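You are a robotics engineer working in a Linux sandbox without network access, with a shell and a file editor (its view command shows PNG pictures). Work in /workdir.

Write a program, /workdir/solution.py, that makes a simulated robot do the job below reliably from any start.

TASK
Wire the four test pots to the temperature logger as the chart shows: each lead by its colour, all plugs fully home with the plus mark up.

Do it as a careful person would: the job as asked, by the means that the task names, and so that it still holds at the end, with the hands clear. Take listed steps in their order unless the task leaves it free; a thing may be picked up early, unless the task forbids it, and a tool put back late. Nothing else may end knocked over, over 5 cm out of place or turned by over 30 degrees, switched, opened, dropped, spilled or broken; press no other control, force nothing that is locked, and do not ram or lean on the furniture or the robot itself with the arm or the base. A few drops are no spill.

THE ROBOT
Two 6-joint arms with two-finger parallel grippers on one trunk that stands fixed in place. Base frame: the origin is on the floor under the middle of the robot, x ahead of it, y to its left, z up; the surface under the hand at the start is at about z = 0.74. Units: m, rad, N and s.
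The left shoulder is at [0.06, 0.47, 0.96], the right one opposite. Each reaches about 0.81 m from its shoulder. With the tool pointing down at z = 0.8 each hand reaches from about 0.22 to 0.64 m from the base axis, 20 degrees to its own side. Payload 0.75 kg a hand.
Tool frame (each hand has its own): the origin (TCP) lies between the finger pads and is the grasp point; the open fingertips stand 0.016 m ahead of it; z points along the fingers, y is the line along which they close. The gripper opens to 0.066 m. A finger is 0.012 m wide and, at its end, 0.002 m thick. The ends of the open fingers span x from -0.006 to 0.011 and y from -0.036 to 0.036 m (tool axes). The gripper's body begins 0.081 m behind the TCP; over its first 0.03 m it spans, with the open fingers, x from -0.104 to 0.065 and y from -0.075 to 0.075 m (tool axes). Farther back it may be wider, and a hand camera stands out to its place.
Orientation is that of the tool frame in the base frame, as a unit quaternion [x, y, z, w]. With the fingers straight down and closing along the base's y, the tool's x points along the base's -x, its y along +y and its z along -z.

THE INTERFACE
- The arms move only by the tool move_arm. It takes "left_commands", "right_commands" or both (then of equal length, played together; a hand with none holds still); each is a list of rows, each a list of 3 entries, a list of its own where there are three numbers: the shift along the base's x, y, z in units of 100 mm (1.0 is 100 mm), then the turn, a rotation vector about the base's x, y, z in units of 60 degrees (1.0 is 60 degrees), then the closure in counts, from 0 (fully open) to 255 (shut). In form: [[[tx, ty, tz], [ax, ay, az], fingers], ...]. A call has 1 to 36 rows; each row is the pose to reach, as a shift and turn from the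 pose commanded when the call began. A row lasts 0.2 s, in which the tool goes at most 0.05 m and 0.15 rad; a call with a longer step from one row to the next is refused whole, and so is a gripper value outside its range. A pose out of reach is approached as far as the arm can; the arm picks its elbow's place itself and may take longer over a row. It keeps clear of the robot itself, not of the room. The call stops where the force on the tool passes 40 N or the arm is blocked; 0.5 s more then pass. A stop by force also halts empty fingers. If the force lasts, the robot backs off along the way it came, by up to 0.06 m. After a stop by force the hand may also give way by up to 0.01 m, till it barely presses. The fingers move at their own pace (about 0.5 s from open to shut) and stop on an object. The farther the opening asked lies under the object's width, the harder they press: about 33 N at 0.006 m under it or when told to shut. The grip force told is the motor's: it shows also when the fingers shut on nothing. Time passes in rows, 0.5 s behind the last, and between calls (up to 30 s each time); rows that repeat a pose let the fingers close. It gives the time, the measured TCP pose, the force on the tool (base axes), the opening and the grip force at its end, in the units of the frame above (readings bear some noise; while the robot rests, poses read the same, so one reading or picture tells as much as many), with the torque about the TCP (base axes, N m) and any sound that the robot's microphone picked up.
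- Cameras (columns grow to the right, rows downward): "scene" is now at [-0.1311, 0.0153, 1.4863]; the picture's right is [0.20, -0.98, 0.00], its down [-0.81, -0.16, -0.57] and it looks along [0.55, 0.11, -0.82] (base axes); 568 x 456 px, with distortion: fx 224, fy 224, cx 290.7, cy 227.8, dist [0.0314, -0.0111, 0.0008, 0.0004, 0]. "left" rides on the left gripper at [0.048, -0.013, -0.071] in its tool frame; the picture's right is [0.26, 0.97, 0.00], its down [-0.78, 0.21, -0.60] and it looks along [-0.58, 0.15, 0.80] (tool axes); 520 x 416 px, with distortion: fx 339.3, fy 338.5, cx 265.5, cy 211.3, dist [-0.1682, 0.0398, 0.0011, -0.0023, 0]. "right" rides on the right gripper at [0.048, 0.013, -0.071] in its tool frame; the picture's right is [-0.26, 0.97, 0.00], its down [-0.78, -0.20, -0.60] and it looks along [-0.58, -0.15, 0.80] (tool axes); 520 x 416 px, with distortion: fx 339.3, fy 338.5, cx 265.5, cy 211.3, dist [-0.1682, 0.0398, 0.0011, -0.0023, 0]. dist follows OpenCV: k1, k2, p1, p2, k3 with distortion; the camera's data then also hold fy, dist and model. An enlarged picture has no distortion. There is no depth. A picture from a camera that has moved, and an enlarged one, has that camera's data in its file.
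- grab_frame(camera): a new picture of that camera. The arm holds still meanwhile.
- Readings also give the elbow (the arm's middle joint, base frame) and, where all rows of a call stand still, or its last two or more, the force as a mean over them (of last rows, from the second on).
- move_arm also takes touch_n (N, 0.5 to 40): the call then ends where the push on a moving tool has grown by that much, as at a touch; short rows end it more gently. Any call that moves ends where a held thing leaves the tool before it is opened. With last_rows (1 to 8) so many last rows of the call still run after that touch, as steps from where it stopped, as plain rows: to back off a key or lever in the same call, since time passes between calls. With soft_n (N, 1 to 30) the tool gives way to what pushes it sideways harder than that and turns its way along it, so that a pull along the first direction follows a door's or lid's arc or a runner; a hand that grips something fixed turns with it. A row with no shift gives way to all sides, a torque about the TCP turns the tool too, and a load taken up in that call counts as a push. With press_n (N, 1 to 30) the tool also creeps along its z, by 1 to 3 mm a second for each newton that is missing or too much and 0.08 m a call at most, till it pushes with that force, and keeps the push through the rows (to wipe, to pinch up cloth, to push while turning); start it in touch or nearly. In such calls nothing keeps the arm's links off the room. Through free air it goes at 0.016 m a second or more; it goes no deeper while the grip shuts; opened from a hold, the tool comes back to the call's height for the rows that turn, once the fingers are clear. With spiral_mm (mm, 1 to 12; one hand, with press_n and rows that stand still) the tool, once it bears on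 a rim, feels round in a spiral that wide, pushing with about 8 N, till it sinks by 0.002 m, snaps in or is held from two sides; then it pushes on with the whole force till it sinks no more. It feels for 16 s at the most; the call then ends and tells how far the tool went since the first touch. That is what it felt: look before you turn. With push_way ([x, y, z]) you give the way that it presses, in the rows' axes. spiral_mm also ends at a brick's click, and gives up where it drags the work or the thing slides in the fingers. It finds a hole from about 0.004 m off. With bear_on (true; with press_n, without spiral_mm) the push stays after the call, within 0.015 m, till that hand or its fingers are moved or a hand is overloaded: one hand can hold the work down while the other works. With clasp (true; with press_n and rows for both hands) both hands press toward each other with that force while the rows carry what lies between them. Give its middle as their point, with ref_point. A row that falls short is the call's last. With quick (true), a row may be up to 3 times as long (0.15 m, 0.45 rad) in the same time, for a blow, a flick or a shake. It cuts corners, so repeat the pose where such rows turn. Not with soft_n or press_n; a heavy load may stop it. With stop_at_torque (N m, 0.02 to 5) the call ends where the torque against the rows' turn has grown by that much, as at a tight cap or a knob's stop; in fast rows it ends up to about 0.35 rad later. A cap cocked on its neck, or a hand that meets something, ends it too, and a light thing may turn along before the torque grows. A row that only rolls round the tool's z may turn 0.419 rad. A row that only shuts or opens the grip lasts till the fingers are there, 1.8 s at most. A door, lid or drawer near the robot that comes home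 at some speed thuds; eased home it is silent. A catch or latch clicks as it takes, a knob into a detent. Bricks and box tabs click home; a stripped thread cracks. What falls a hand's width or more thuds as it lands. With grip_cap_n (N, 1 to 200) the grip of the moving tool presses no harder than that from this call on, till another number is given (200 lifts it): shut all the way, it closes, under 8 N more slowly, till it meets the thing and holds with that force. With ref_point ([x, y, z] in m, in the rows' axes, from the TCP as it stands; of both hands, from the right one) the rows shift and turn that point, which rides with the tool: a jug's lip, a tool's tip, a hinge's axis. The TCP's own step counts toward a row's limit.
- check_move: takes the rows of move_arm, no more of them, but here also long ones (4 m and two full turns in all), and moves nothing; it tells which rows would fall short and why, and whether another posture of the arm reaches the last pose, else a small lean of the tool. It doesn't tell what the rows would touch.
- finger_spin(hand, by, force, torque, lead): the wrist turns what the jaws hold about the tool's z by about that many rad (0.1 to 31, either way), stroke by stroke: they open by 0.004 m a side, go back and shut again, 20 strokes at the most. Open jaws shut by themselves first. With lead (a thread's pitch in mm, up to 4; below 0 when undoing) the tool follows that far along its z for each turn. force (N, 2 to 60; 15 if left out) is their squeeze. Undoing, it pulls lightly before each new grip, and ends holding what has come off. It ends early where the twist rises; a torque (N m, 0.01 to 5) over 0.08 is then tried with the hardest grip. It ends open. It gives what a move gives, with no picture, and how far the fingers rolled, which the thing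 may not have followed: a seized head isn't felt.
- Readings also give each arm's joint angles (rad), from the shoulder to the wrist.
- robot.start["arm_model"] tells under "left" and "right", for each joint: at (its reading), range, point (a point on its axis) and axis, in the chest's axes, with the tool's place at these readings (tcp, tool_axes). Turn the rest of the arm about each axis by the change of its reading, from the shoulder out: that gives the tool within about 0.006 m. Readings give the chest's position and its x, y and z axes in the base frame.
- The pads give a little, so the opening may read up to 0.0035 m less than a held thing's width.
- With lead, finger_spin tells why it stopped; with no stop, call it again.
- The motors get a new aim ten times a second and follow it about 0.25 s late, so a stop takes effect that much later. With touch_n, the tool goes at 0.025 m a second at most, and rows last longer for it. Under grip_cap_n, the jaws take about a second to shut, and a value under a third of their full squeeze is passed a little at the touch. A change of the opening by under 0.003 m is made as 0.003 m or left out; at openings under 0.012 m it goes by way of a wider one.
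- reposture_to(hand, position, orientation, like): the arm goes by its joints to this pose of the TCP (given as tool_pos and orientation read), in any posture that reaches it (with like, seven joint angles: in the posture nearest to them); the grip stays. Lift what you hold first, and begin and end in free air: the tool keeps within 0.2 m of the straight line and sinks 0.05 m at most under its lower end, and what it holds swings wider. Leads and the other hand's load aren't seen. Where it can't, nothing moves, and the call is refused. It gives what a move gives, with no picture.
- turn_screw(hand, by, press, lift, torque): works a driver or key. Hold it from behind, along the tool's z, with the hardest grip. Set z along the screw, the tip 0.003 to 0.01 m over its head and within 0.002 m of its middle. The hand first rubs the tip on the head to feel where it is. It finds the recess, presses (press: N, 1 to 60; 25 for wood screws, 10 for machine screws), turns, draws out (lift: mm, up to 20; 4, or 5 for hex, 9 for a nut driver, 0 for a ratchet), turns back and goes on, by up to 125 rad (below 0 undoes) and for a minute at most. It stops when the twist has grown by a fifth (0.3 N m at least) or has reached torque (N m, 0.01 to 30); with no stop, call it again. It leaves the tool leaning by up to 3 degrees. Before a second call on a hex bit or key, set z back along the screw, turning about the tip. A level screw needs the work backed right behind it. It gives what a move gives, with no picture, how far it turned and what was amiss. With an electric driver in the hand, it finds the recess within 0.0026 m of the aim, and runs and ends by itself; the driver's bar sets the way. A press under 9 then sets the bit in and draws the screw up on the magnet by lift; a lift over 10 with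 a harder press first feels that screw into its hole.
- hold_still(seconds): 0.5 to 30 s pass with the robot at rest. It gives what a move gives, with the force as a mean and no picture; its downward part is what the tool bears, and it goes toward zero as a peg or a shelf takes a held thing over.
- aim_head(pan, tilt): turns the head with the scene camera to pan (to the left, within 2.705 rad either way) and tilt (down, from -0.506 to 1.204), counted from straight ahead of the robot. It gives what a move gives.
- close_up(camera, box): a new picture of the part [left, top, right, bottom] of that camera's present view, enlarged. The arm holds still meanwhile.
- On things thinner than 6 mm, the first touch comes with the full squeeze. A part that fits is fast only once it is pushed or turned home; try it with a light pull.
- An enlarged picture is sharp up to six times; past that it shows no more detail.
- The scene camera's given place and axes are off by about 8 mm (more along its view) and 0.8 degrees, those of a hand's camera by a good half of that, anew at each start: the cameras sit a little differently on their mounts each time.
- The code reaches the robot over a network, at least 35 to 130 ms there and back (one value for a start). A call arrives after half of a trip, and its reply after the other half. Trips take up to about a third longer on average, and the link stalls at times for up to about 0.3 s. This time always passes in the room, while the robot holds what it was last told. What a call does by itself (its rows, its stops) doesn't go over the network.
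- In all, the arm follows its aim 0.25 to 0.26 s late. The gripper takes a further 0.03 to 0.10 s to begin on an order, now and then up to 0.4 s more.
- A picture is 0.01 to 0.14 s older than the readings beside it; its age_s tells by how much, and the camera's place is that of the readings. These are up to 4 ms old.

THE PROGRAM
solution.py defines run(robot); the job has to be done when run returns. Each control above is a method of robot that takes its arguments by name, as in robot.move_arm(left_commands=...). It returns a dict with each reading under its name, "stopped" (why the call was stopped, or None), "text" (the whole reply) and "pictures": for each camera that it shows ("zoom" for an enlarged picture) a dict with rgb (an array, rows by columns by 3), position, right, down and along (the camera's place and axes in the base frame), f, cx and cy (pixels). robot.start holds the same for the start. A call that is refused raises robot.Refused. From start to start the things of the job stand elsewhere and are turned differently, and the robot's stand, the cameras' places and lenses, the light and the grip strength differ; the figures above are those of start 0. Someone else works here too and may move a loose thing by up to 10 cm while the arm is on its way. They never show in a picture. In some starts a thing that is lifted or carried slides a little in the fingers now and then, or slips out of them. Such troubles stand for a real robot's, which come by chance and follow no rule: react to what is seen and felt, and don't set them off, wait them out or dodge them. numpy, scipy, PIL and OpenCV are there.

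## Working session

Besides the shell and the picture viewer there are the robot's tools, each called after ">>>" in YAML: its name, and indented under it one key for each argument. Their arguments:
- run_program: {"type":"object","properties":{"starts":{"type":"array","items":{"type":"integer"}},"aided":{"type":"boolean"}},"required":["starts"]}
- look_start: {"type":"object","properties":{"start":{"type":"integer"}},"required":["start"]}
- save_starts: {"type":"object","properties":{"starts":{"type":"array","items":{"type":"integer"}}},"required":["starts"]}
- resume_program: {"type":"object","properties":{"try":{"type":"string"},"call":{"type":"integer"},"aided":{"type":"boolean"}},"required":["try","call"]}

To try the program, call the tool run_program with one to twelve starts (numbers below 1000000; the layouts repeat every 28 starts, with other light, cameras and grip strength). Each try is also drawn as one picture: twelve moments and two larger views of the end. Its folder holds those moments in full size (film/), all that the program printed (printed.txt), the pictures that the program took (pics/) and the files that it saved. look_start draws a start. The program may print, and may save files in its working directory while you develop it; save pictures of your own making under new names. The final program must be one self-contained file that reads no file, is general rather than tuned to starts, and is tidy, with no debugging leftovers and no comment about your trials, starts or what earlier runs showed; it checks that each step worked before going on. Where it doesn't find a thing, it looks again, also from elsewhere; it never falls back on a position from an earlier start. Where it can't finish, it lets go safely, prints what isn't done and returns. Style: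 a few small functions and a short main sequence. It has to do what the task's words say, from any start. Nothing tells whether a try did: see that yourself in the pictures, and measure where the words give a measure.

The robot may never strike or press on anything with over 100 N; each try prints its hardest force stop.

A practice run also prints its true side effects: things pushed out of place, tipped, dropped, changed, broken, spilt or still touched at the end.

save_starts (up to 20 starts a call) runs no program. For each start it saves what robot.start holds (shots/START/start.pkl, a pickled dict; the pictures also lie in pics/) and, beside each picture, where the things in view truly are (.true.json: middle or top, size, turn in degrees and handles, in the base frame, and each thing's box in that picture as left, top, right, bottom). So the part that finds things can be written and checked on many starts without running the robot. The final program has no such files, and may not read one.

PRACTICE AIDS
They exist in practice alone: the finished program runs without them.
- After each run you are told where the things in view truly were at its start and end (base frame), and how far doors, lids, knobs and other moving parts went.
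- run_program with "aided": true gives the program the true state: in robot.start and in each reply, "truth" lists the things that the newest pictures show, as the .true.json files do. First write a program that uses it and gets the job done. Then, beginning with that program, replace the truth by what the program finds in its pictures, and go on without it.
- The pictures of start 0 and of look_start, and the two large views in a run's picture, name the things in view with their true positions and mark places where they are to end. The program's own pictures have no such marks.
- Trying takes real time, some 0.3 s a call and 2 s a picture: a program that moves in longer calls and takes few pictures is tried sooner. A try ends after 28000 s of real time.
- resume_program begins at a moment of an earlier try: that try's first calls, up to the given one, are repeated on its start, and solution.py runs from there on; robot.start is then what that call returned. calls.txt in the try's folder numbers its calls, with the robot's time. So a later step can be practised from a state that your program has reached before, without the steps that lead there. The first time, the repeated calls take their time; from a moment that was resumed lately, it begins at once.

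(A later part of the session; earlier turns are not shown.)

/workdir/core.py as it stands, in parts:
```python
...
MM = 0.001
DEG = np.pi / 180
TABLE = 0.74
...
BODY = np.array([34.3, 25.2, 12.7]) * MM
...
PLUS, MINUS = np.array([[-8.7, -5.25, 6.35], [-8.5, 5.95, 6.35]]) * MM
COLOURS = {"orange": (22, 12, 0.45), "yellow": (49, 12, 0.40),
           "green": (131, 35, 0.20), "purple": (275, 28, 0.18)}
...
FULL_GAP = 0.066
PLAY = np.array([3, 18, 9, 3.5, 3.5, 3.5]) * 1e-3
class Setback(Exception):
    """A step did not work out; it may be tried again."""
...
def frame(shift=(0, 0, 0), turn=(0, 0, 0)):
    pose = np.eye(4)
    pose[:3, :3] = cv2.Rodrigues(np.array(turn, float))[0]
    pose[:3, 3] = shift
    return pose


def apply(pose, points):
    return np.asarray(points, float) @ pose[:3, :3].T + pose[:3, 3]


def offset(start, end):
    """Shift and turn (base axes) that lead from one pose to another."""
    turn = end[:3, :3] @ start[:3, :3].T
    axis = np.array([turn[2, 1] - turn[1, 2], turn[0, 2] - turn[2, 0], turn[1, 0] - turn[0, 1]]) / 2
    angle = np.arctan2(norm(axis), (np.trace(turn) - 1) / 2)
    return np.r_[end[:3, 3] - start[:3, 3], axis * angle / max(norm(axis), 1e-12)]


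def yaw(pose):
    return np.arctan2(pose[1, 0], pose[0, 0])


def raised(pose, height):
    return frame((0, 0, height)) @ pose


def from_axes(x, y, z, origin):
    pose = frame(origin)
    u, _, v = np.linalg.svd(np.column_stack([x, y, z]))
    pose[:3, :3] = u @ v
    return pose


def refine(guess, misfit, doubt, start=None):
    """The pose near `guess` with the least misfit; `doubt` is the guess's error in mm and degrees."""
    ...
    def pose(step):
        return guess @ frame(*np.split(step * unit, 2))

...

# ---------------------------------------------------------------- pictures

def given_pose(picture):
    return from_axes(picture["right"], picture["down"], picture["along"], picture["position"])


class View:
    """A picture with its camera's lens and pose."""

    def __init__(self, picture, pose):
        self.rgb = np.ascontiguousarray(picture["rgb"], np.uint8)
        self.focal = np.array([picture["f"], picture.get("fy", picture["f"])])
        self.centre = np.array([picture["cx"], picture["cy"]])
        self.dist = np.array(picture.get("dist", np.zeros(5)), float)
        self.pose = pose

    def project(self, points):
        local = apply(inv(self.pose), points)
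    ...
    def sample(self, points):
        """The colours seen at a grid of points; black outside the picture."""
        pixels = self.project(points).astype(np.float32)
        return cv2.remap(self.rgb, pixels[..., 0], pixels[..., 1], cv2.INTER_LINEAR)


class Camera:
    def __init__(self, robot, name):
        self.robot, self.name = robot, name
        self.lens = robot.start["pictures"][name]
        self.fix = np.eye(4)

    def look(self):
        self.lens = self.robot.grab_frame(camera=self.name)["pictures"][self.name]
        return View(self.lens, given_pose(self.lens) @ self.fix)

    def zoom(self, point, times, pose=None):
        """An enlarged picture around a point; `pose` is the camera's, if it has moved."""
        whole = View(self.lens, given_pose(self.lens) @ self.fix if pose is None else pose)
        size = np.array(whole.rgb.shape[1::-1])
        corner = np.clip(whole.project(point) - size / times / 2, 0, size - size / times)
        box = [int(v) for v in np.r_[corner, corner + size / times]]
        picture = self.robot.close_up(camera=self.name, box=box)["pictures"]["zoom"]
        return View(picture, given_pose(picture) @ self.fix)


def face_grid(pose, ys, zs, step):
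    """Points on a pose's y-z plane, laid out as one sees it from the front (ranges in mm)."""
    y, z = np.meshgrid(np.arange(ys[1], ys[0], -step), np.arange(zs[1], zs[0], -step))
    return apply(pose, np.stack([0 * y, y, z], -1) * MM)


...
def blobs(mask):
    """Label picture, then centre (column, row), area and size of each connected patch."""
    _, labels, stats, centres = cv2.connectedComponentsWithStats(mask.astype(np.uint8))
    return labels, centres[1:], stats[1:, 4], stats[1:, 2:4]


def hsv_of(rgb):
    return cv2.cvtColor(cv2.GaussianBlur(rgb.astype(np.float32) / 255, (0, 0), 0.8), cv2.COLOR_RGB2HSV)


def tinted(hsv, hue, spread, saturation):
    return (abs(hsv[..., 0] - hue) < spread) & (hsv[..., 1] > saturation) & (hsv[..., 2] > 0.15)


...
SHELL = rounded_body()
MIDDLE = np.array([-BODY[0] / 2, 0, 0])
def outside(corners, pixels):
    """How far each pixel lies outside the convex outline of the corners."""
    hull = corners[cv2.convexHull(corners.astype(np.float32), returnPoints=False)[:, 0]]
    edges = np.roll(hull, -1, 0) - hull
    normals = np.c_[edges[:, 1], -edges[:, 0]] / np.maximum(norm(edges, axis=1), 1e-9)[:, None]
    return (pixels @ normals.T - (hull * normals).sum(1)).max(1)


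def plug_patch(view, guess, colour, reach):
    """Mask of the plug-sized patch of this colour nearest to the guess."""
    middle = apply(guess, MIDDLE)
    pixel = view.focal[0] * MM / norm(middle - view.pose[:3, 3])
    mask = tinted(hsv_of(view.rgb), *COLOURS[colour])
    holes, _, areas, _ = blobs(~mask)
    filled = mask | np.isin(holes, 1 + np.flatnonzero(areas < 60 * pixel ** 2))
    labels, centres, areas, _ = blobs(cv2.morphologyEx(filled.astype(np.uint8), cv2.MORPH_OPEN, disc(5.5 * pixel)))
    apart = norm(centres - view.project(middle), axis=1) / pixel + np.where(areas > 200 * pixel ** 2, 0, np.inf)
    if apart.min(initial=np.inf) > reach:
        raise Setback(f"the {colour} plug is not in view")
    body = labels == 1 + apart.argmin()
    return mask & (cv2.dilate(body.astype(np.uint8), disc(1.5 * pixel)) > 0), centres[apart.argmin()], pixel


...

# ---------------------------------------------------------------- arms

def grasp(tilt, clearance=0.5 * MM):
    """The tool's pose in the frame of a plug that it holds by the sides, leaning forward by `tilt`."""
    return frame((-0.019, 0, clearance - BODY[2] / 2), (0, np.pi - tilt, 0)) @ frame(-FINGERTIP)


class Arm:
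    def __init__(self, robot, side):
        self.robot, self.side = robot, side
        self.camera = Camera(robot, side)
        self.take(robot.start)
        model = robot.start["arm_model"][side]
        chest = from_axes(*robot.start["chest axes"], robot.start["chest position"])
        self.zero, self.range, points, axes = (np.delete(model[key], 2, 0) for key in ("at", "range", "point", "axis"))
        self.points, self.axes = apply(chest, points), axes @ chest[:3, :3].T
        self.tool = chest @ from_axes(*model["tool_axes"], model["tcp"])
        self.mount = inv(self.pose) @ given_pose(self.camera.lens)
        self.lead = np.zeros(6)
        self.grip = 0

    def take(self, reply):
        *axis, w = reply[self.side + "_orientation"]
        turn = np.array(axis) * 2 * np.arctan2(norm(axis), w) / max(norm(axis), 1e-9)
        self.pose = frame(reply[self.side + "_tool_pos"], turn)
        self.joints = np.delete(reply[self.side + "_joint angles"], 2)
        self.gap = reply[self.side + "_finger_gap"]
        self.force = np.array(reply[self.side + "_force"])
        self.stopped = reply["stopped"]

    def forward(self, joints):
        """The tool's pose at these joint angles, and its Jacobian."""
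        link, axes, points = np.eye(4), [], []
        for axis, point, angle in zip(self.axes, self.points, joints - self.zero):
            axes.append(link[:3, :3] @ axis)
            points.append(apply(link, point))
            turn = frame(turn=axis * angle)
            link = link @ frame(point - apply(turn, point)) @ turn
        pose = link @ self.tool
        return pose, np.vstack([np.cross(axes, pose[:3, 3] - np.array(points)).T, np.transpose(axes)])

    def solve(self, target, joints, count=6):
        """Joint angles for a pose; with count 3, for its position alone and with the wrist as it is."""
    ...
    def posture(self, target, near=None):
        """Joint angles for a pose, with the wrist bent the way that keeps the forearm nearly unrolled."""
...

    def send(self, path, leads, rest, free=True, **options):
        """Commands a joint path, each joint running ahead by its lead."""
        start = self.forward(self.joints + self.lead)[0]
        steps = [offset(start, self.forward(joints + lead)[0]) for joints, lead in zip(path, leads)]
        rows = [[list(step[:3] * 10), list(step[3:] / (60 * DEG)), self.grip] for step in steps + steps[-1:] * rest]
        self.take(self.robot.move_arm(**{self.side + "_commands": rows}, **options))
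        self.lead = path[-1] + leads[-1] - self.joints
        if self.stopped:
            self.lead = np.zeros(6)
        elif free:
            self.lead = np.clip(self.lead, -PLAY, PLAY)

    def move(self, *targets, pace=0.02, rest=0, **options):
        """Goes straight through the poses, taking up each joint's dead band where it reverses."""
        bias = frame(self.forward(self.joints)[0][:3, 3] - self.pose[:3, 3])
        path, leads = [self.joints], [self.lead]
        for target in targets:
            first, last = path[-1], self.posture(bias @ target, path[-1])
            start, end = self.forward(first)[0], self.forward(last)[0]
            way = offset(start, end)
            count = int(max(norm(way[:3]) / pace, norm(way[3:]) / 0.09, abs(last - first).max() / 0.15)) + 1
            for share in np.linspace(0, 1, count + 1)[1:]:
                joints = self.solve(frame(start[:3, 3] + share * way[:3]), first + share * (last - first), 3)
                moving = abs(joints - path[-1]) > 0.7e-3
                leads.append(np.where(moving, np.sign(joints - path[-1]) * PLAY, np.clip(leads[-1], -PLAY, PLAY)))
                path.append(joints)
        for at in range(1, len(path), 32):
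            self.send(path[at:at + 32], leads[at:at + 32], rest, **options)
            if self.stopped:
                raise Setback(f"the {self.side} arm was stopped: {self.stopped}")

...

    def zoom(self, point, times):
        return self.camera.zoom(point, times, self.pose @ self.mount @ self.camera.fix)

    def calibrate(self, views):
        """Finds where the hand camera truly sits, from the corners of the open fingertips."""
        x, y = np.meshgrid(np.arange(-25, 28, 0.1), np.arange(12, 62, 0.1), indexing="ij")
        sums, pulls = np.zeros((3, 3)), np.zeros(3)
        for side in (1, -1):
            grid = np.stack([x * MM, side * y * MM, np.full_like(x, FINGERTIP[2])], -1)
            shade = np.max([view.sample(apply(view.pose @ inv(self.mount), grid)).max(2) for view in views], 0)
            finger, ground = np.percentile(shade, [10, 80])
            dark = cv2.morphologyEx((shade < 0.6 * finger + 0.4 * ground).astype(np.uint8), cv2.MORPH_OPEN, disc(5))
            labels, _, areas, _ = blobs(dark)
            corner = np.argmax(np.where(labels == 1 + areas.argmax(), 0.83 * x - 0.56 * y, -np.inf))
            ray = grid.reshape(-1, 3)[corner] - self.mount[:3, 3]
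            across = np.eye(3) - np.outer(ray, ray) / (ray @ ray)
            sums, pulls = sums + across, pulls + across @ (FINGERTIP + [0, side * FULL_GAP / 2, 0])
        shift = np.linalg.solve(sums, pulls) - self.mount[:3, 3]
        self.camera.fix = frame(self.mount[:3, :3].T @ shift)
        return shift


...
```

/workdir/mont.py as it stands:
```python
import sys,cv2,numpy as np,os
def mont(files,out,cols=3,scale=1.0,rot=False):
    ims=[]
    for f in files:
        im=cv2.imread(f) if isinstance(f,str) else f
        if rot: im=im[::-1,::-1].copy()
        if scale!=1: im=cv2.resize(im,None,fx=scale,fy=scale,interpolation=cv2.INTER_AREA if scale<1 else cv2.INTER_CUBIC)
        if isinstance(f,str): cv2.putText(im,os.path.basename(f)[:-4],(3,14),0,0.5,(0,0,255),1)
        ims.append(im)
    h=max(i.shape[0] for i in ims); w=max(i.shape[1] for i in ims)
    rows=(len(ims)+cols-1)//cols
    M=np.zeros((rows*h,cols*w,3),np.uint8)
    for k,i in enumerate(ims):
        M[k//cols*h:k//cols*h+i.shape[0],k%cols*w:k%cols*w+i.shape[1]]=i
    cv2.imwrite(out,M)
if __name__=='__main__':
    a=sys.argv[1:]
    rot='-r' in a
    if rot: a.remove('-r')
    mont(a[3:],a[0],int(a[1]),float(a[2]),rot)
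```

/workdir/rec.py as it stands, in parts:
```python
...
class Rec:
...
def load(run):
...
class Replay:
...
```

View /workdir/v/a.png

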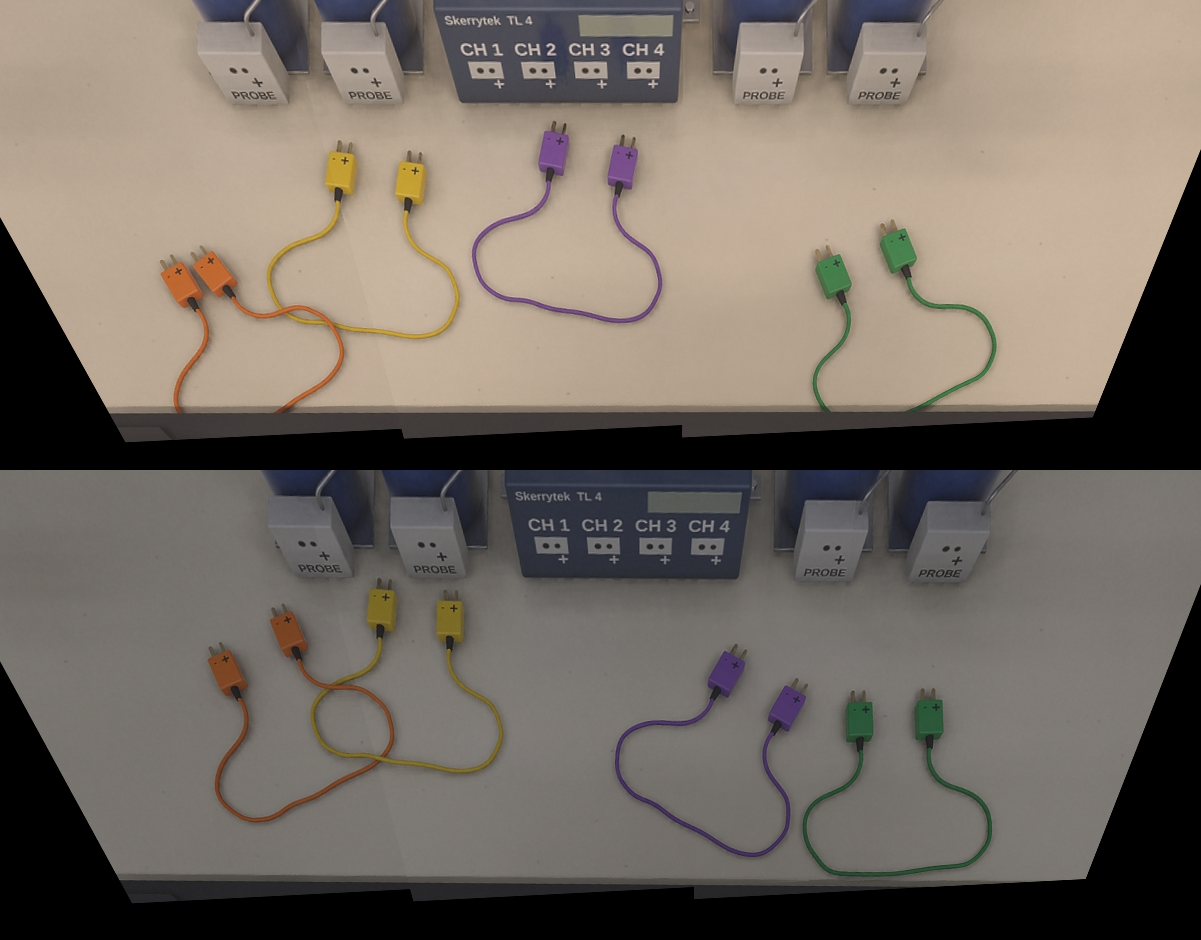

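```bash
cd /workdir; cat > t4.py <<'E'
from core import *
import rec,sys
np.set_printoptions(precision=1,suppress=True,linewidth=200,formatter={'float':lambda v:'%7.2f'%v})
for run in ('008_start0','008_start3','008_start13'):
  for side in ('left','right'):
    R=rec.Replay(run); a=Arm(R,side); cmd=a.pose.copy(); D=[]
    for name,kw,r in R.log[1:]:
        if name!='move_arm' or side+'_commands' not in kw: continue
        row=kw[side+'_commands'][-1]
        new=frame(turn=np.array(row[1])*60*DEG)@cmd; new[:3,3]=cmd[:3,3]+np.array(row[0])/10; cmd=new
        q0=a.joints.copy(); a.take(r); J=a.forward(a.joints)[1]
        W=np.r_[a.force,r[side+'_wrist_torque']]
        D.append((J,offset(a.pose,cmd),J.T@W,a.joints-q0,a.joints.copy()))
    def res(p):
        return np.concatenate([(e+p[:6]*1e-3+J@(t/p[6:12]))*[1e3,1e3,1e3,200,200,200] for J,e,t,_,_ in D])
    s=least_squares(res,np.r_[np.zeros(6),[200,100,100,20,20,20]],x_scale='jac')
    print(run,side,'off',s.x[:6],'kp',s.x[6:],'rms',s.fun.reshape(-1,6).std(0))
    if run=='008_start0' and side=='right':
        for J,e,t,dq,q in D: print(t,dq*1000)
E
python3 t4.py
```

```text
008_start0 left off [  -3.42    2.72   -1.09    0.54    2.80   -3.89] kp [ 410.42   87.28 3368249666.43 544872318.25 378022392.95 1516017924.30] rms [   1.34    2.17    4.63    1.61    1.09    0.75]
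008_start0 right off [  -3.25   -3.72   -4.70   -6.13    9.15    9.35] kp [1703233603.39 25794101.76 954499026.68 180509787.51 126572459.25 169502059.35] rms [   2.13    2.46    8.70    2.86    1.82    0.75]
[   0.02   -0.26   -3.10    0.05   -1.53   -0.01] [-1085.00 -866.00 1039.00   21.00 -182.00 -1093.00]
[  -0.65    0.38    3.16    0.34    1.69    0.07] [ 792.00  843.00 -205.00 -623.00 -911.00 1299.00]
[   0.22    2.62    2.22    0.28    0.33   -0.04] [   4.00    0.00  -15.00   14.00    5.00  -11.00]
[   0.28    0.53   -2.64   -0.19   -1.30    0.04] [   0.00  -10.00   15.00   -5.00   -7.00    7.00]
[   0.27    0.27    1.94    0.21    0.80   -0.03] [  -2.00    0.00    0.00   10.00    4.00  -10.00]
[  -0.98    0.81    3.72    0.22    2.05   -0.10] [ 192.00  200.00 -389.00   77.00  237.00   54.00]
[   0.21    2.10    1.91    0.44    0.68    0.07] [   0.00    0.00   -5.00    5.00   -5.00   -2.00]
[  -0.32    1.11   -0.25   -0.11   -0.57   -0.02] [   0.00    0.00    0.00    7.00    5.00  -10.00]
[   0.10    0.43   -1.20   -0.16   -0.81   -0.03] [   0.00    0.00    0.00    0.00    0.00    0.00]
[  -1.41    0.94    3.74    0.51    2.84    0.04] [ 185.00  297.00 -511.00 -126.00  229.00  157.00]
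[   0.50    0.30   -0.92   -0.10   -0.89   -0.03] [  -7.00    0.00  -34.00   18.00   21.00  -20.00]
[   1.88   -1.32   -4.04   -0.31   -3.07    0.02] [   2.00    0.00   11.00    0.00   -7.00    0.00]
[   1.87   -0.07   -3.84   -0.18   -3.40    0.03] [   0.00   -2.00   16.00   -7.00  -11.00   16.00]
[  -2.05    1.93    3.80    0.02    4.16   -0.02] [  45.00  243.00 -514.00   71.00  238.00 -124.00]
[  -1.54    1.91    3.57    0.11    3.94   -0.01] [  -3.00   15.00  -21.00    4.00   12.00  -12.00]
[  -1.34    1.50    2.41    0.10    2.64    0.01] [   3.00   21.00  -38.00   -2.00   24.00   -2.00]
[  -0.80    2.00    1.61    0.11    0.99   -0.00] [  -2.00    2.00   -5.00    0.00   -5.00    4.00]
[   0.11   -0.11   -2.84    0.10   -1.97    0.01] [-1190.00 -1616.00 1682.00  555.00  182.00 -1313.00]
008_start3 left off [  -1.77    1.48    2.36   -3.39   -2.58   -3.13] kp [2314.76   56.95 10120980242.93 926420585.24 1106640163.33 8924941028.41] rms [   1.55    2.37    5.47    1.99    1.40    0.67]
008_start3 right off [  -3.11   -3.68   -1.30    1.50    5.31    5.98] kp [ 545.87   97.78 10030746182.00 2331380787.97 1350961810.72 6867382975.85] rms [   1.56    2.80    6.94    2.37    1.41    0.73]
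008_start13 left off [  -5.24    3.15   -1.76   -1.59    3.31   -4.92] kp [ 560.73   82.25 9675144812.42 3221500282.96 1039043325.30   20.02] rms [   1.91    2.54    4.94    1.58    1.40    1.03]
008_start13 right off [  -2.93   -3.28   -0.52    0.36    3.31    7.24] kp [1815.31  105.38 9793788857.11 3693271790.65 1264182054.59   15.91] rms [   2.57    2.22    7.51    2.34    1.42    0.88]
```

```bash
cd /workdir; cat > t4.py <<'E'
from core import *
import rec,sys
np.set_printoptions(precision=1,suppress=True,linewidth=200,formatter={'float':lambda v:'%7.2f'%v})
for run in ('008_start0','008_start3','008_start13'):
  for side in ('left','right'):
    R=rec.Replay(run); a=Arm(R,side); cmd=a.pose.copy(); D=[]
    for name,kw,r in R.log[1:]:
        if name!='move_arm' or side+'_commands' not in kw: continue
        row=kw[side+'_commands'][-1]
        new=frame(turn=np.array(row[1])*60*DEG)@cmd; new[:3,3]=cmd[:3,3]+np.array(row[0])/10; cmd=new
        q0=a.joints.copy(); a.take(r); J=a.forward(a.joints)[1]
        W=np.r_[a.force,r[side+'_wrist_torque']]
        D.append((J,offset(a.pose,cmd),W,a.joints-q0,a.joints.copy()))
    for mode in (0,1,2):
        def res(p):
            out=[]
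            for J,e,W,_,_ in D:
                t=-np.linalg.solve(J,e+p[:6]*1e-3)*p[6:12]
                if mode==0: F=np.linalg.solve(J.T,t)[:3]
                if mode==1: F=np.linalg.pinv(J[:3].T)@t
                if mode==2: F=np.linalg.solve(J[:3,:3].T,t[:3])
                out.append(F-W[:3])
            return np.r_[np.concatenate(out),(p[9:]-40)/40,p[:6]/20]
        s=least_squares(res,np.r_[np.zeros(6),[200,100,100,20,20,20]],x_scale='jac')
        print(run,side,mode,'off',s.x[:6],'kp',s.x[6:],'rms %.2f'%s.fun[:-9].std())
    if run=='008_start0' and side=='right':
        for J,e,W,dq,q in D: print(W,np.linalg.solve(J,e+s.x[:6]*1e-3)*1000,dq*1000)
E
python3 t4.py
```

```text
008_start0 left 0 off [  -3.11    5.53    3.32   25.31    4.54   -0.76] kp [ 119.44   72.92  154.61    3.62  -30.40   -5.41] rms 1.36
008_start0 left 1 off [  -0.13   -1.26    3.58  -16.70  -17.67   -7.07] kp [ 126.75   63.00  274.29  100.96   47.67   40.00] rms 1.63
008_start0 left 2 off [  -0.56    2.53    3.58    2.60  -11.84    1.26] kp [  42.67   61.01  194.21   40.00   40.00   40.00] rms 1.70
008_start0 right 0 off [ -10.72   10.96   -2.46   20.67   12.84   56.56] kp [ -14.81   58.35    1.29   61.83    6.55  -18.97] rms 4.00
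008_start0 right 1 off [  -3.57    0.94    6.46   15.11    4.20    9.59] kp [ -65.57   50.73  280.24  151.60   64.82   39.79] rms 2.55
008_start0 right 2 off [ -11.83   -1.90   -3.02   17.15   58.30  -14.38] kp [   3.22   47.65   61.58   40.00   40.00   40.00] rms 3.61
[   8.70   -1.00    3.70    0.02    0.21    0.01] [ -13.89   -8.36   37.48  -11.16   16.02    8.64] [-1085.00 -866.00 1039.00   21.00 -182.00 -1093.00]
[  -7.40   -5.80    2.80   -0.10    0.12   -0.12] [   3.79   14.88   -7.43   92.34   15.38  -50.59] [ 792.00  843.00 -205.00 -623.00 -911.00 1299.00]
[  -2.20   -1.10   -5.20    0.16   -0.09    0.12] [   1.15  -23.56   -0.52   97.17   13.49  -59.26] [   4.00    0.00  -15.00   14.00    5.00  -11.00]
[   8.00    5.90   -4.10   -0.16    0.12   -0.12] [  -3.42  -21.70    1.10  115.21   24.52  -78.51] [   0.00  -10.00   15.00   -5.00   -7.00    7.00]
[  -5.40   -2.70    1.30    0.01   -0.07    0.04] [  -5.01   15.54  -18.01  120.86   29.34  -86.87] [  -2.00    0.00    0.00   10.00    4.00  -10.00]
[  -7.70   -9.80    1.80    0.15   -0.08    0.18] [  -1.16   16.02  -22.24   93.03   24.19  -43.65] [ 192.00  200.00 -389.00   77.00  237.00   54.00]
[  -2.30   -1.20   -2.90   -0.13    0.13   -0.14] [  -0.65  -20.74  -16.34   88.44   22.88  -44.29] [   0.00    0.00   -5.00    5.00   -5.00   -2.00]
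[   2.80    1.50   -3.30    0.15   -0.11    0.09] [  -0.89  -21.03    2.96   83.58   19.64  -39.16] [   0.00    0.00    0.00    7.00    5.00  -10.00]
[   4.00    3.90   -2.20   -0.11    0.05   -0.02] [  -0.24  -21.54    6.59   76.12   15.83  -29.21] [   0.00    0.00    0.00    0.00    0.00    0.00]
[  -8.70  -14.40    2.60    0.23    0.04    0.10] [  -2.37    4.99  -20.42   76.05   25.42  -16.65] [ 185.00  297.00 -511.00 -126.00  229.00  157.00]
[   3.10    5.20   -1.70   -0.19    0.01   -0.09] [  -2.23  -33.25    3.80   71.21   12.53   -8.83] [  -7.00    0.00  -34.00   18.00   21.00  -20.00]
[   8.50   15.30   -2.00   -0.14    0.08   -0.11] [   3.10  -40.62   17.74   64.14    6.17   -3.71] [   2.00    0.00   11.00    0.00   -7.00    0.00]
[  10.00   17.10   -4.70   -0.13    0.13   -0.12] [   2.43  -46.61   13.60   70.34   11.03  -14.11] [   0.00   -2.00   16.00   -7.00  -11.00   16.00]
[ -11.10  -20.40    2.10    0.14   -0.12    0.12] [   0.96    9.32  -29.13   64.42   36.48   -3.48] [  45.00  243.00 -514.00   71.00  238.00 -124.00]
[ -11.10  -18.90    2.00    0.11   -0.11    0.08] [  -1.09   21.87  -50.44   62.90   50.43   -3.52] [  -3.00   15.00  -21.00    4.00   12.00  -12.00]
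[  -6.90  -12.80    1.00    0.12    0.02    0.07] [   2.18    7.85  -23.67   55.83   31.35    8.02] [   3.00   21.00  -38.00   -2.00   24.00   -2.00]
[  -2.00   -4.80   -2.00    0.07   -0.08    0.05] [  -3.08  -23.45   -7.31   65.54   28.01    4.58] [  -2.00    2.00   -5.00    0.00   -5.00    4.00]
[   8.80   -0.40    1.50   -0.06   -0.21   -0.01] [ -17.23   -0.78   32.02   -3.45   23.74    2.71] [-1190.00 -1616.00 1682.00  555.00  182.00 -1313.00]
008_start3 left 0 off [  11.75   -7.36   10.95  -53.18  -58.06   -5.67] kp [ -25.49   99.90   76.82  -30.59   34.00   17.26] rms 1.45
008_start3 left 1 off [   7.26    8.12    5.38  -18.27  -43.05   71.54] kp [   5.31   79.63  223.72    1.13  -21.74   40.01] rms 2.29
008_start3 left 2 off [  11.92    4.39    8.44  -11.00  -73.92   32.63] kp [   7.99   73.80  142.19   40.00   40.00   40.00] rms 2.21
008_start3 right 0 off [  -0.98   -2.22    5.12    1.33   -0.94    8.73] kp [  43.78   83.27   82.03  -18.66  -37.08  -23.28] rms 2.53
008_start3 right 1 off [  -1.94   -1.56    4.90   23.20   -0.71   -9.11] kp [  53.99   56.46  275.88  162.55  -23.26   39.95] rms 2.64
008_start3 right 2 off [  -1.05   -6.14    4.40    6.78   -2.96  -24.07] kp [   5.55   55.76  144.53   40.00   40.00   40.00] rms 2.85
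008_start13 left 0 off [   0.55    9.40    3.30   -3.21  -16.64   67.08] kp [   4.65   75.03   86.03   -0.57  -14.32    1.22] rms 2.04
008_start13 left 1 off [   4.17   -1.89    5.54  -51.92  -55.37   38.66] kp [  47.39   76.82  208.00   28.70   43.18   39.56] rms 2.18
008_start13 left 2 off [   6.14    4.49    6.53  -14.09  -54.54   35.57] kp [   4.65   65.06  126.94   40.00   40.00   40.00] rms 2.25
008_start13 right 0 off [  -6.39   -6.87    6.44  -50.00   24.59   15.38] kp [  -9.28   89.95   61.47 -105.48    1.29    8.01] rms 1.89
008_start13 right 1 off [  -6.50   -4.44    2.81   19.23   23.42  -67.19] kp [  17.20   90.39  199.56  173.50   23.14   40.44] rms 3.18
008_start13 right 2 off [ -21.28    2.48   -2.86   34.37  111.51  -27.53] kp [  46.55   97.57   72.12   40.00   40.00   40.00] rms 2.98
```

```bash
cd /workdir; python3 - <<'E'
s=open('core.py').read()
# ---- arm: lean, easing
s=s.replace('''        self.camera = Camera(robot, side)
        self.take(robot.start)''','''        self.camera = Camera(robot, side)
        self.lean = np.eye(4)
        self.take(robot.start)''')
s=s.replace('''self.pose = frame(reply[self.side + "_tool_pos"], turn)''','''self.pose = frame(reply[self.side + "_tool_pos"], turn) @ self.lean''')
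s=s.replace("pose = link @ self.tool\n","pose = link @ self.tool @ self.lean\n")
s=s.replace('''            count = int(max(norm(way[:3]) / pace, norm(way[3:]) / 0.09, abs(last - first).max() / 0.15)) + 1
            for share in np.linspace(0, 1, count + 1)[1:]:''','''            count = int(max(norm(way[:3]) / pace, norm(way[3:]) / 0.08, abs(last - first).max() / 0.15)) + 1
            for share in np.r_[1:count, count - 0.4, count - 0.1, count] / count:''')
s=s.replace('''    def zoom(self, point, times):
        return self.camera.zoom(point, times, self.pose @ self.mount @ self.camera.fix)
''','''    def zoom(self, point, times):
        view = self.camera.zoom(point, times, self.pose @ self.mount @ self.camera.fix)
        view.pose = self.pose @ self.mount @ self.camera.fix @ inv(given_pose(self.camera.lens)) @ given_pose(self.camera.lens)
        return view

    def level(self, seen, true):
        """Learns how the hand truly leans from a thing whose true axes are known; gives that thing's place."""
        in_tool = inv(self.pose) @ seen
        change = np.eye(4)
        change[:3, :3] = self.pose[:3, :3].T @ true[:3, :3] @ in_tool[:3, :3].T
        self.lean, self.pose = self.lean @ change, self.pose @ change
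        return self.pose @ in_tool
''')
open('core.py','w').write(s)
import rec,numpy as np
from core import *
log=rec.load('008_start0')
R=rec.Replay('008_start0'); a=Arm(R,'left')
for n,kw,r in log[1:]:
    if n=='close_up' and kw['camera']=='left':
        a.take(r); p=r['pictures']['zoom']; print(kw['box'],offset(np.eye(4),inv(a.pose@a.mount)@given_pose(p))*1000,p['f'],p['cx'],p['cy'])
E
```

```text
Traceback (most recent call last):
  File "<stdin>", line 34, in <module>
  File "/workdir/core.py", line 336, in take
    *axis, w = reply[self.side + "_orientation"]
               ~~~~~^^^^^^^^^^^^^^^^^^^^^^^^^^^^
KeyError: 'left_orientation'
```

```bash
cd /workdir; python3 - <<'E'
import rec,numpy as np
from core import *
np.set_printoptions(precision=2,suppress=True,linewidth=200)
log=rec.load('008_start0')
R=rec.Replay('008_start0'); a=Arm(R,'left')
for n,kw,r in log[1:]:
    if 'left_orientation' in r: a.take(r)
    if n=='close_up' and kw['camera']=='left':
        p=r['pictures']['zoom']; print(list(r),kw['box'],offset(np.eye(4),inv(a.pose@a.mount)@given_pose(p))*1000,p['f'],p['cx'],p['cy'],p.get('age_s'))
print([ (n,list(r)) for n,kw,r in log if n=='grab_frame'][0]); print(log[1][2]['text'])
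E
```

```text
['stopped', 'text', '1.57 times; it has an f, cx and cy of its own', 'pictures'] [74, 95, 380, 340] [ 0.17 -0.73  0.17 -1.43  2.03 -0.91] 533.5 328.0 198.0 0.029
['stopped', 'text', '1.58 times; it has an f, cx and cy of its own', 'pictures'] [72, 92, 378, 336] [-0.09 -0.83  0.13 -2.03  2.54 -1.55] 535.3 331.7 204.3 0.04
['stopped', 'text', '1.57 times; it has an f, cx and cy of its own', 'pictures'] [71, 79, 377, 324] [ 0.27 -0.85  0.26 -1.22 -0.36 -1.  ] 532.1 333.5 226.6 0.032
['stopped', 'text', '1.58 times; it has an f, cx and cy of its own', 'pictures'] [80, 73, 386, 318] [ 0.14 -1.18  0.11 -0.82 -0.18 -1.89] 534.7 317.6 237.3 0.035
('grab_frame', ['stopped', 'text', 'taken', 'pictures'])
time_s: 4.0
left_tool_pos: [0.298, 0.5581, 1.0004]
left_orientation: [0.0, 1.0, -0.009, -0.003]
left_force: [1.5, -1.1, 3.9]
left_wrist_torque: [-0.13, 0.17, 0.01]
left_finger_gap: 0.066
left_grasp_force: 0.1
left_joint angles: [-0.365, -0.316, 0.0, 2.1, 0.014, 1.372, -0.368]
left_elbow: [0.026, 0.4571, 1.264]
right_tool_pos: [0.3469, -0.0697, 0.9938]
right_orientation: [0.0, 1.0, -0.005, -0.003]
right_force: [-2.4, -2.5, -1.7]
right_wrist_torque: [0.02, -0.06, 0.04]
right_finger_gap: 0.066
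right_grasp_force: 0.1
right_joint angles: [0.949, 0.497, 0.0, 1.08, 0.0, 1.58, 0.948]
right_elbow: [0.1739, -0.3109, 1.1951]
left joints allow a turn about the tool's z of: [2.618, -3.316]
chest position: [0.0, -0.0, 0.96]
chest axes: [[1.0, 0.0, 0.0], [0.0, 1.0, 0.0], [0.0, 0.0, 1.0]]
head pan, tilt: [0.199, 0.97]
```

```bash
cd /workdir; python3 - <<'E'
s=open('core.py').read()
s=s.replace('''        view = self.camera.zoom(point, times, self.pose @ self.mount @ self.camera.fix)
        view.pose = self.pose @ self.mount @ self.camera.fix @ inv(given_pose(self.camera.lens)) @ given_pose(self.camera.lens)
        return view
''','''        return self.camera.zoom(point, times, self.pose @ self.mount @ self.camera.fix)
''')
open('core.py','w').write(s)
E
cat > solution.py <<'E'
import sys; sys.path.insert(0,'/workdir')
from core import *
from rec import Rec
np.set_printoptions(precision=1,suppress=True,linewidth=200)
def run(robot):
    main(Rec(robot))
def main(robot):
    a=Arm(robot,'left')
    T=frame((0.44,0.25,0.80))@grasp(30*DEG)
    def watch(T,tag):
        print(tag)
        for t in (0,0.5,0.5,1,2,4,8):
            if t: a.take(robot.hold_still(seconds=t))
            e=offset(T,a.pose); print('  ',t,e[:3]*1000,e[3:]*1000,a.joints*1000,a.force)
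    a.move(raised(T,0.05)); a.move(T); watch(T,'down')
    p=a.camera.look(); print(offset(np.eye(4),inv(a.pose@a.mount)@p.pose)*1000)
    T=frame((0.02,0,0))@T; a.move(T); watch(T,'fwd')
    T=frame((0.01,0,0))@T; a.move(T); watch(T,'fwd')
    T=frame((0,0,0.02))@T; a.move(T); watch(T,'up')
    T=frame((0,0.02,0))@T; a.move(T); watch(T,'left')
E
```

```text
(no output)
```

>>> run_program:
  starts: [0]

```text
start 0: the program ran to its end; ended at 106 s after 37 calls; force stops 0; side effects: none; picture: runs/009_start0/film.png
truly, at the start (base frame, m): yellow lead middle [0.346, 0.286, 0.742]; yellow plug middle [0.456, 0.306, 0.746], turned -98.0 degrees; yellow plug middle [0.446, 0.237, 0.746], turned -98.0 degrees; green lead middle [0.266, -0.255, 0.742]; green plug middle [0.352, -0.184, 0.746], turned -69.0 degrees; green plug middle [0.378, -0.249, 0.746], turned -69.0 degrees; orange lead middle [0.263, 0.395, 0.743]; orange plug middle [0.344, 0.465, 0.746], turned -60.0 degrees; orange plug middle [0.355, 0.433, 0.746], turned -52.0 degrees; purple lead middle [0.365, 0.081, 0.742]; purple plug middle [0.476, 0.094, 0.746], turned -102.0 degrees; purple plug middle [0.462, 0.026, 0.746], turned -102.0 degrees
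truly, at the end (base frame, m): yellow lead middle [0.346, 0.286, 0.742]; yellow plug middle [0.456, 0.306, 0.746], turned -98.0 degrees; yellow plug middle [0.446, 0.237, 0.746], turned -98.0 degrees; green lead middle [0.266, -0.255, 0.742]; green plug middle [0.352, -0.184, 0.746], turned -69.0 degrees; green plug middle [0.378, -0.249, 0.746], turned -69.0 degrees; orange lead middle [0.263, 0.395, 0.743]; orange plug middle [0.344, 0.465, 0.746], turned -60.0 degrees; orange plug middle [0.355, 0.433, 0.746], turned -52.0 degrees; purple lead middle [0.365, 0.081, 0.742]; purple plug middle [0.476, 0.094, 0.746], turned -102.0 degrees; purple plug middle [0.462, 0.026, 0.746], turned -102.0 degrees; wiring chart middle [0.8, 0.028, 0.903], turned -92.0 degrees
 375. 2079. -878.  408. 1426.] [-6.6  4.5  3. ]
   0.5 [-2.2  2.2 -1.1] [ 4.4  7.9 -0.9] [ 660.  375. 2077. -878.  408. 1424.] [-6.5  5.1  2.1]
   1 [-1.9  2.1 -0.9] [ 4.4  6.  -0.9] [ 660.  375. 2077. -876.  408. 1424.] [-5.4  3.7  1.4]
   2 [-1.5  1.8 -1. ] [ 4.4  7.9 -0.9] [ 660.  375. 2075. -874.  408. 1421.] [-5.4  3.3  1.2]
   4 [-0.8  1.8 -0.8] [3.9 6.  1. ] [ 660.  377. 2073. -873.  410. 1421.] [-4.   2.8  1.4]
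   8 [-0.4  2.  -1. ] [3.9 6.  1. ] [ 658.  379. 2072. -873.  410. 1421.] [-1.9  1.5  1.4]
fwd
   0 [-2.8  0.4 -0.5] [ 0.5  1.6 -1.9] [ 648.  391. 2047. -862.  407. 1398.] [-6.8  4.1  4.2]
   0.5 [-2.5  0.2 -0.4] [ 0.  -0.3  0. ] [ 648.  391. 2046. -862.  407. 1400.] [-4.7  5.1  3.4]
   0.5 [-2.1  0.2 -0.5] [-1.9 -0.3 -0.5] [ 648.  393. 2046. -862.  407. 1400.] [-4.9  2.7  4.1]
   1 [-1.7  0.  -0.3] [-1.9 -0.3 -0.5] [ 648.  393. 2044. -862.  407. 1400.] [-4.3  2.2  3.8]
   2 [-1.2 -0.4 -0.1] [-1.9 -2.2 -0.5] [ 648.  393. 2042. -862.  407. 1400.] [-3.5  3.   2.7]
   4 [-0.6 -0.5 -0.2] [-1.9 -2.2 -0.5] [ 646.  394. 2040. -862.  405. 1400.] [-3.8  1.6  1.4]
   8 [-0.1 -0.5 -0.5] [-1.9 -2.2 -0.5] [ 646.  396. 2039. -864.  405. 1400.] [-1.9  0.8  2.5]
up
   0 [-0.5  0.6  0.3] [ 2.4  6.  -1.4] [ 644.  344. 2028. -744.  456. 1264.] [-0.5  0.9 -6.1]
   0.5 [-0.1  0.5  1.1] [ 2.4  4.1 -1.4] [ 644.  342. 2025. -744.  457. 1264.] [-0.1  0.5 -5.5]
   0.5 [0.8 0.5 1.7] [1.9 1.6 0.5] [ 644.  342. 2025. -747.  457. 1269.] [ 3.2 -1.5 -4.6]
   1 [1.  0.4 2.4] [ 0.5 -0.3 -1.9] [ 644.  342. 2025. -749.  457. 1271.] [ 3.1 -1.7 -4.6]
   2 [1.3 0.2 3.1] [ 1.9 -2.2  0.5] [ 644.  340. 2023. -750.  457. 1271.] [ 3.4 -1.2 -4.2]
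   4 [ 1.8 -0.1  4.1] [-1.9 -4.7 -0.5] [ 644.  339. 2023. -750.  457. 1271.] [ 1.6 -2.3 -3.5]
   8 [ 2.4 -0.6  5.8] [-1.9 -6.6 -0.5] [ 644.  335. 2023. -750.  457. 1271.] [ 1.9 -2.6 -2.8]
left
   0 [-3.8  2.2 -4.7] [ 1.   9.9 -3.9] [ 599.  321. 2089. -777.  405. 1267.] [ 7.9 -6.4 -3.9]
   0.5 [-4.   2.4 -4.7] [ 1.   9.9 -3.9] [ 599.  319. 2091. -777.  405. 1267.] [ 6.9 -4.9 -3.5]
   0.5 [-4.1  2.5 -4.7] [ 1.   9.9 -3.9] [ 599.  319. 2091. -777.  405. 1267.] [ 6.1 -4.7 -3.1]
   1 [-4.1  2.7 -4.5] [ 2.4  9.9 -1.4] [ 599.  319. 2093. -780.  405. 1271.] [ 6.  -4.6 -2.8]
   2 [-4.3  2.9 -4.4] [ 2.4  9.9 -1.4] [ 597.  318. 2093. -780.  405. 1271.] [ 3.8 -3.7 -3.4]
   4 [-4.4  3.1 -4. ] [ 2.4  7.9 -1.4] [ 597.  316. 2094. -780.  403. 1271.] [ 4.8 -2.6 -2.9]
   8 [-4.4  3.3 -2.9] [ 0.5  7.9 -1.9] [ 597.  314. 2096. -780.  403. 1271.] [ 2.8 -2.5 -2.7]
```

```bash
cd /workdir; python3 - <<'E'
s=open('core.py').read()
a=s.index('class Camera:'); b=s.index('def face_grid')
s=s[:a]+'''class Camera:
    def __init__(self, robot, name):
        self.robot, self.name = robot, name
        self.lens = robot.start["pictures"][name]

    def look(self):
        self.lens = self.robot.grab_frame(camera=self.name)["pictures"][self.name]
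        return View(self.lens)

    def zoom(self, point, times, pose=None):
        """An enlarged picture around a point; `pose` is the camera's, if it has moved."""
        whole = View(self.lens, pose)
        size = np.array(whole.rgb.shape[1::-1])
        corner = np.clip(whole.project(point) - size / times / 2, 0, size - size / times)
        box = [int(v) for v in np.r_[corner, corner + size / times]]
        return View(self.robot.close_up(camera=self.name, box=box)["pictures"]["zoom"])


'''+s[b:]
s=s.replace('''def given_pose(picture):
    return from_axes(picture["right"], picture["down"], picture["along"], picture["position"])


''','')
s=s.replace("def __init__(self, picture, pose):","def __init__(self, picture, pose=None):")
s=s.replace('''        self.pose = pose

    def project''','''        self.pose = from_axes(*(picture[key] for key in ("right", "down", "along", "position"))) if pose is None else pose

    def project''')
a=s.index('class Arm:'); b=s.index('    def forward(')
s=s[:a]+'''class Arm:
    """One arm and its camera. `aim` is the commanded posture; `lean` turns the tool as read into the true one."""

    def __init__(self, robot, side):
        self.robot, self.side = robot, side
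        model = robot.start["arm_model"][side]
        chest = from_axes(*robot.start["chest axes"], robot.start["chest position"])
        self.zero, self.range, points, axes = (np.delete(model[key], 2, 0) for key in ("at", "range", "point", "axis"))
        self.points, self.axes = apply(chest, points), axes @ chest[:3, :3].T
        self.tool = chest @ from_axes(*model["tool_axes"], model["tcp"])
        self.lean = np.eye(4)
        self.take(robot.start)
        self.aim, self.grip = self.joints, 0
        self.camera = Camera(robot, side)
        self.mount = self.given_mount = inv(self.pose) @ View(self.camera.lens).pose

    def take(self, reply):
        *axis, w = reply[self.side + "_orientation"]
        turn = np.array(axis) * 2 * np.arctan2(norm(axis), w) / max(norm(axis), 1e-9)
        self.pose = frame(reply[self.side + "_tool_pos"], turn) @ self.lean
        self.joints = self.solve(self.pose, np.delete(reply[self.side + "_joint angles"], 2))
        self.gap = reply[self.side + "_finger_gap"]
        self.force = np.array(reply[self.side + "_force"])
        self.stopped = reply["stopped"]

'''+s[b:]
a=s.index('    def send('); b=s.index('    def calibrate(')
s=s[:a]+'''    def send(self, aims, free=True, **options):
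        """Commands a row of postures."""
        start = self.forward(self.aim)[0]
        steps = [offset(start, self.forward(aim)[0]) for aim in aims]
        rows = [[list(step[:3] * 10), list(step[3:] / (60 * DEG)), self.grip] for step in steps]
        self.take(self.robot.move_arm(**{self.side + "_commands": rows}, **options))
        self.aim = aims[-1]
        if self.stopped:
            self.aim = self.joints
        elif free:
            self.aim = np.clip(self.aim, self.joints - PLAY, self.joints + PLAY)

    def move(self, *targets, pace=0.02, **options):
        """Goes straight through the poses, each joint commanded ahead by its dead band."""
        here, aims = self.joints, [self.aim]
        for target in targets:
            first, last = here, self.posture(target, here)
            start = self.forward(first)[0]
            way = offset(start, self.forward(last)[0])
            count = int(max(norm(way[:3]) / pace, norm(way[3:]) / 0.08, abs(last - first).max() / 0.15)) + 1
            for share in np.r_[1:count, count - 0.4, count - 0.1, count] / count:
                joints = self.solve(frame(start[:3, 3] + share * way[:3]), first + share * (last - first), 3)
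                moving = abs(joints - here) > 0.7e-3
                aims.append(np.where(moving, joints + np.sign(joints - here) * PLAY, aims[-1] + joints - here))
                here = joints
        for at in range(1, len(aims), 36):
            self.send(aims[at:at + 36], **options)
            if self.stopped:
                raise Setback(f"the {self.side} arm was stopped: {self.stopped}")

    def open_to(self, gap):
        self.grip = int(round(255 * (1 - gap / FULL_GAP)))
        self.send([self.aim], free=False)

    def zoom(self, point, times):
        view = self.camera.zoom(point, times, self.pose @ self.mount)
        self.pose = view.pose @ inv(self.given_mount) @ self.lean
        self.joints = self.solve(self.pose, self.joints)
        view.pose = self.pose @ self.mount
        return view

    def level(self, seen, true):
        """Learns how the hand truly leans from a thing whose true axes are known; gives that thing's place."""
        in_tool = inv(self.pose) @ seen
        change = np.eye(4)
        change[:3, :3] = self.pose[:3, :3].T @ true[:3, :3] @ in_tool[:3, :3].T
        self.lean, self.pose = self.lean @ change, self.pose @ change
        return self.pose @ in_tool

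'''+s[b:]
s=s.replace('''        shift = np.linalg.solve(sums, pulls) - self.mount[:3, 3]
        self.camera.fix = frame(self.mount[:3, :3].T @ shift)
        return shift
''','''        self.mount = frame(np.linalg.solve(sums, pulls) - self.mount[:3, 3]) @ self.mount
''')
a=s.index('def plug_patch('); b=s.index('# ---------------------------------------------------------------- arms')
s=s[:a]+'''def table_grid(xs, ys, step):
    """Points at the height of a lying plug's middle; rows run along x, columns along y."""
    x, y = np.meshgrid(np.arange(*xs, step), np.arange(*ys, step), indexing="ij")
    return np.stack([x, y, np.full_like(x, TABLE + BODY[2] / 2)], -1)


def spot_plugs(rgb, grid, colour):
    """Rough poses of the plugs of one colour on a map of the table, the clearest first."""
    hsv = hsv_of(rgb)
    tint = tinted(hsv, *COLOURS[colour]).astype(np.float32)
    dark = ((hsv[..., 2] < 0.45 * np.percentile(hsv[..., 2], 75)) * (1 - tint)).astype(np.float32)
    step = norm(grid[0, 1] - grid[0, 0]) / MM
    u, v = np.mgrid[-int(30 / step):int(30 / step) + 1, -int(30 / step):int(30 / step) + 1] * step
    headings, scores = np.arange(0, 360, 10) * DEG, []
    for heading in headings:
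        x, y = u * np.cos(heading) + v * np.sin(heading), abs(v * np.cos(heading) - u * np.sin(heading))
        body, boot = (abs(x) < 18) & (y < 12.5), (abs(x + 24) < 4) & (y < 3)
        rim = (abs(x) < 25) & (y < 19) & ~body
        scores.append(cv2.filter2D(tint, -1, body / body.sum() - 0.5 * rim / rim.sum())
                      + cv2.filter2D(dark, -1, 0.3 * boot / boot.sum()))
    best, found = np.max(scores, 0), []
    while best.max() > 0.6:
        at = np.unravel_index(best.argmax(), best.shape)
        heading = headings[np.argmax([score[at] for score in scores])]
        found.append(frame(grid[at], (0, 0, heading)) @ frame(-MIDDLE))
        best[norm(grid - grid[at], axis=2) < 0.023] = 0
    return found


def fit_plug(view, guess, colour, doubt):
    """The plug's pose from its outline and marks, and whether its plus mark is seen."""
    pixel = view.focal[0] * MM / norm(apply(guess, MIDDLE) - view.pose[:3, 3])
    mask = tinted(hsv_of(view.rgb), *COLOURS[colour])
    filled = ndimage.binary_fill_holes(mask)
    _, spots, areas, _ = blobs(filled & ~mask)
    spots = spots[(areas > 3 * pixel ** 2) & (areas < 50 * pixel ** 2)]
    outline = np.argwhere(filled & ~ndimage.binary_erosion(filled, border_value=1))[:, ::-1].astype(float)
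    noise, pose = np.hypot(0.5, 0.08 * pixel), guess
    for reach in (6, 3, 1.5, 0.8):
        edge = outline[abs(outside(view.project(apply(pose, SHELL)), outline)) < reach * pixel + 1]
        if len(edge) < 35 * pixel:
            raise Setback(f"the {colour} plug's outline is unclear")
        edge = edge[::len(edge) // 150 + 1]
        plus = spots[norm(spots - view.project(apply(pose, PLUS)), axis=1) < (2 + reach / 2) * pixel][:1]

        def misfit(pose):
            edges = (outside(view.project(apply(pose, SHELL)), edge) + 0.5) / (2 * reach * noise)
            return np.r_[edges, (plus - view.project(apply(pose, PLUS))).ravel() / (reach * noise)]

        pose = refine(guess, misfit, doubt, pose)
    return pose, len(plus) > 0


'''+s[b:]
open('core.py','w').write(s)
E
cat > t3.py <<'E'
from core import *
import rec,time
from mont import mont
np.set_printoptions(precision=1,suppress=True,linewidth=200)
for r in ('008_start0','008_start3','008_start13'):
    log=rec.load(r)
    z=[e[2]['pictures']['zoom'] for e in log if e[0]=='close_up' and e[1]['camera']=='scene']
    tiles=[View(p) for p in z[1:4]]
    g=table_grid((0.18,0.52),(-0.55,0.65),0.002)
    rgb=np.max([t.sample(g) for t in tiles],0)
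    for c in COLOURS:
        t=time.time()
        for p in spot_plugs(rgb,g,c):
            v=min(tiles,key=lambda v:norm(v.project(p[:3,3])-[284,228]))
            try: q,plus=fit_plug(v,p,c,(5,5,0.5,0.5,0.5,10))
            except Setback as e: print(e); q=p
            print(r,c,apply(p,MIDDLE)*1000,round(yaw(p)/DEG-90),apply(q,MIDDLE)*1000,round(yaw(q)/DEG-90),plus,'%.2f'%(time.time()-t))
E
python3 t3.py
```

```text
008_start0 orange [340.  472.  746.3] -60 [340.  472.  746.3] -60 False 0.30
008_start0 orange [348.  438.  746.3] -50 [348.  438.  746.3] -50 False 0.33
008_start0 yellow [440.  240.  746.3] -100 [440.  240.  746.3] -100 False 0.30
008_start0 yellow [452.  310.  746.3] -100 [452.  310.  746.3] -100 False 0.32
008_start0 green [ 346.  -184.   746.3] -70 [ 345.6 -183.8  745.9] -69 False 0.32
008_start0 green [ 372.  -248.   746.3] -70 [ 372.  -248.   746.3] -70 False 0.34
008_start0 purple [456.   28.  746.3] -100 [456.   28.  746.3] -100 False 0.29
008_start0 purple [470.   98.  746.3] -100 [470.   98.  746.3] -100 False 0.31
008_start3 orange [420.  426.  746.3] -60 [420.  426.  746.3] -60 False 0.30
008_start3 orange [462.  364.  746.3] -70 [462.  364.  746.3] -70 False 0.33
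008_start3 yellow [472.  202.  746.3] -90 [471.6 201.1 746.2] -91 False 0.31
008_start3 yellow [484.  270.  746.3] -90 [483.  269.3 746.2] -94 False 0.36
008_start3 green [ 370.  -210.   746.3] -90 [ 370.4 -209.8  746. ] -89 False 0.32
008_start3 green [ 372.  -280.   746.3] -90 [ 372.5 -279.6  746.1] -89 False 0.36
008_start3 purple [420.  -78.  746.3] -120 [420.  -78.  746.3] -120 False 0.29
008_start3 purple [ 386.  -138.   746.3] -120 [ 386.  -138.   746.3] -120 False 0.31
008_start13 orange [448.  404.  746.3] -90 [447.8 402.4 746. ] -97 False 0.34
008_start13 orange [470.  474.  746.3] -100 [470.  474.  746.3] -100 False 0.36
008_start13 yellow [448.  262.  746.3] -110 [448.  262.  746.3] -110 False 0.30
008_start13 yellow [406.  204.  746.3] -120 [405.6 204.1 746.3] -123 False 0.34
008_start13 green [ 380.  -246.   746.3] -120 [ 380.  -246.   746.3] -120 False 0.30
008_start13 green [ 344.  -306.   746.3] -120 [ 344.  -306.   746.3] -120 False 0.33
008_start13 purple [ 430.  -112.   746.3] -110 [ 430.  -112.   746.3] -110 False 0.30
008_start13 purple [ 412.  -180.   746.3] -110 [ 412.  -180.   746.3] -110 False 0.32
```

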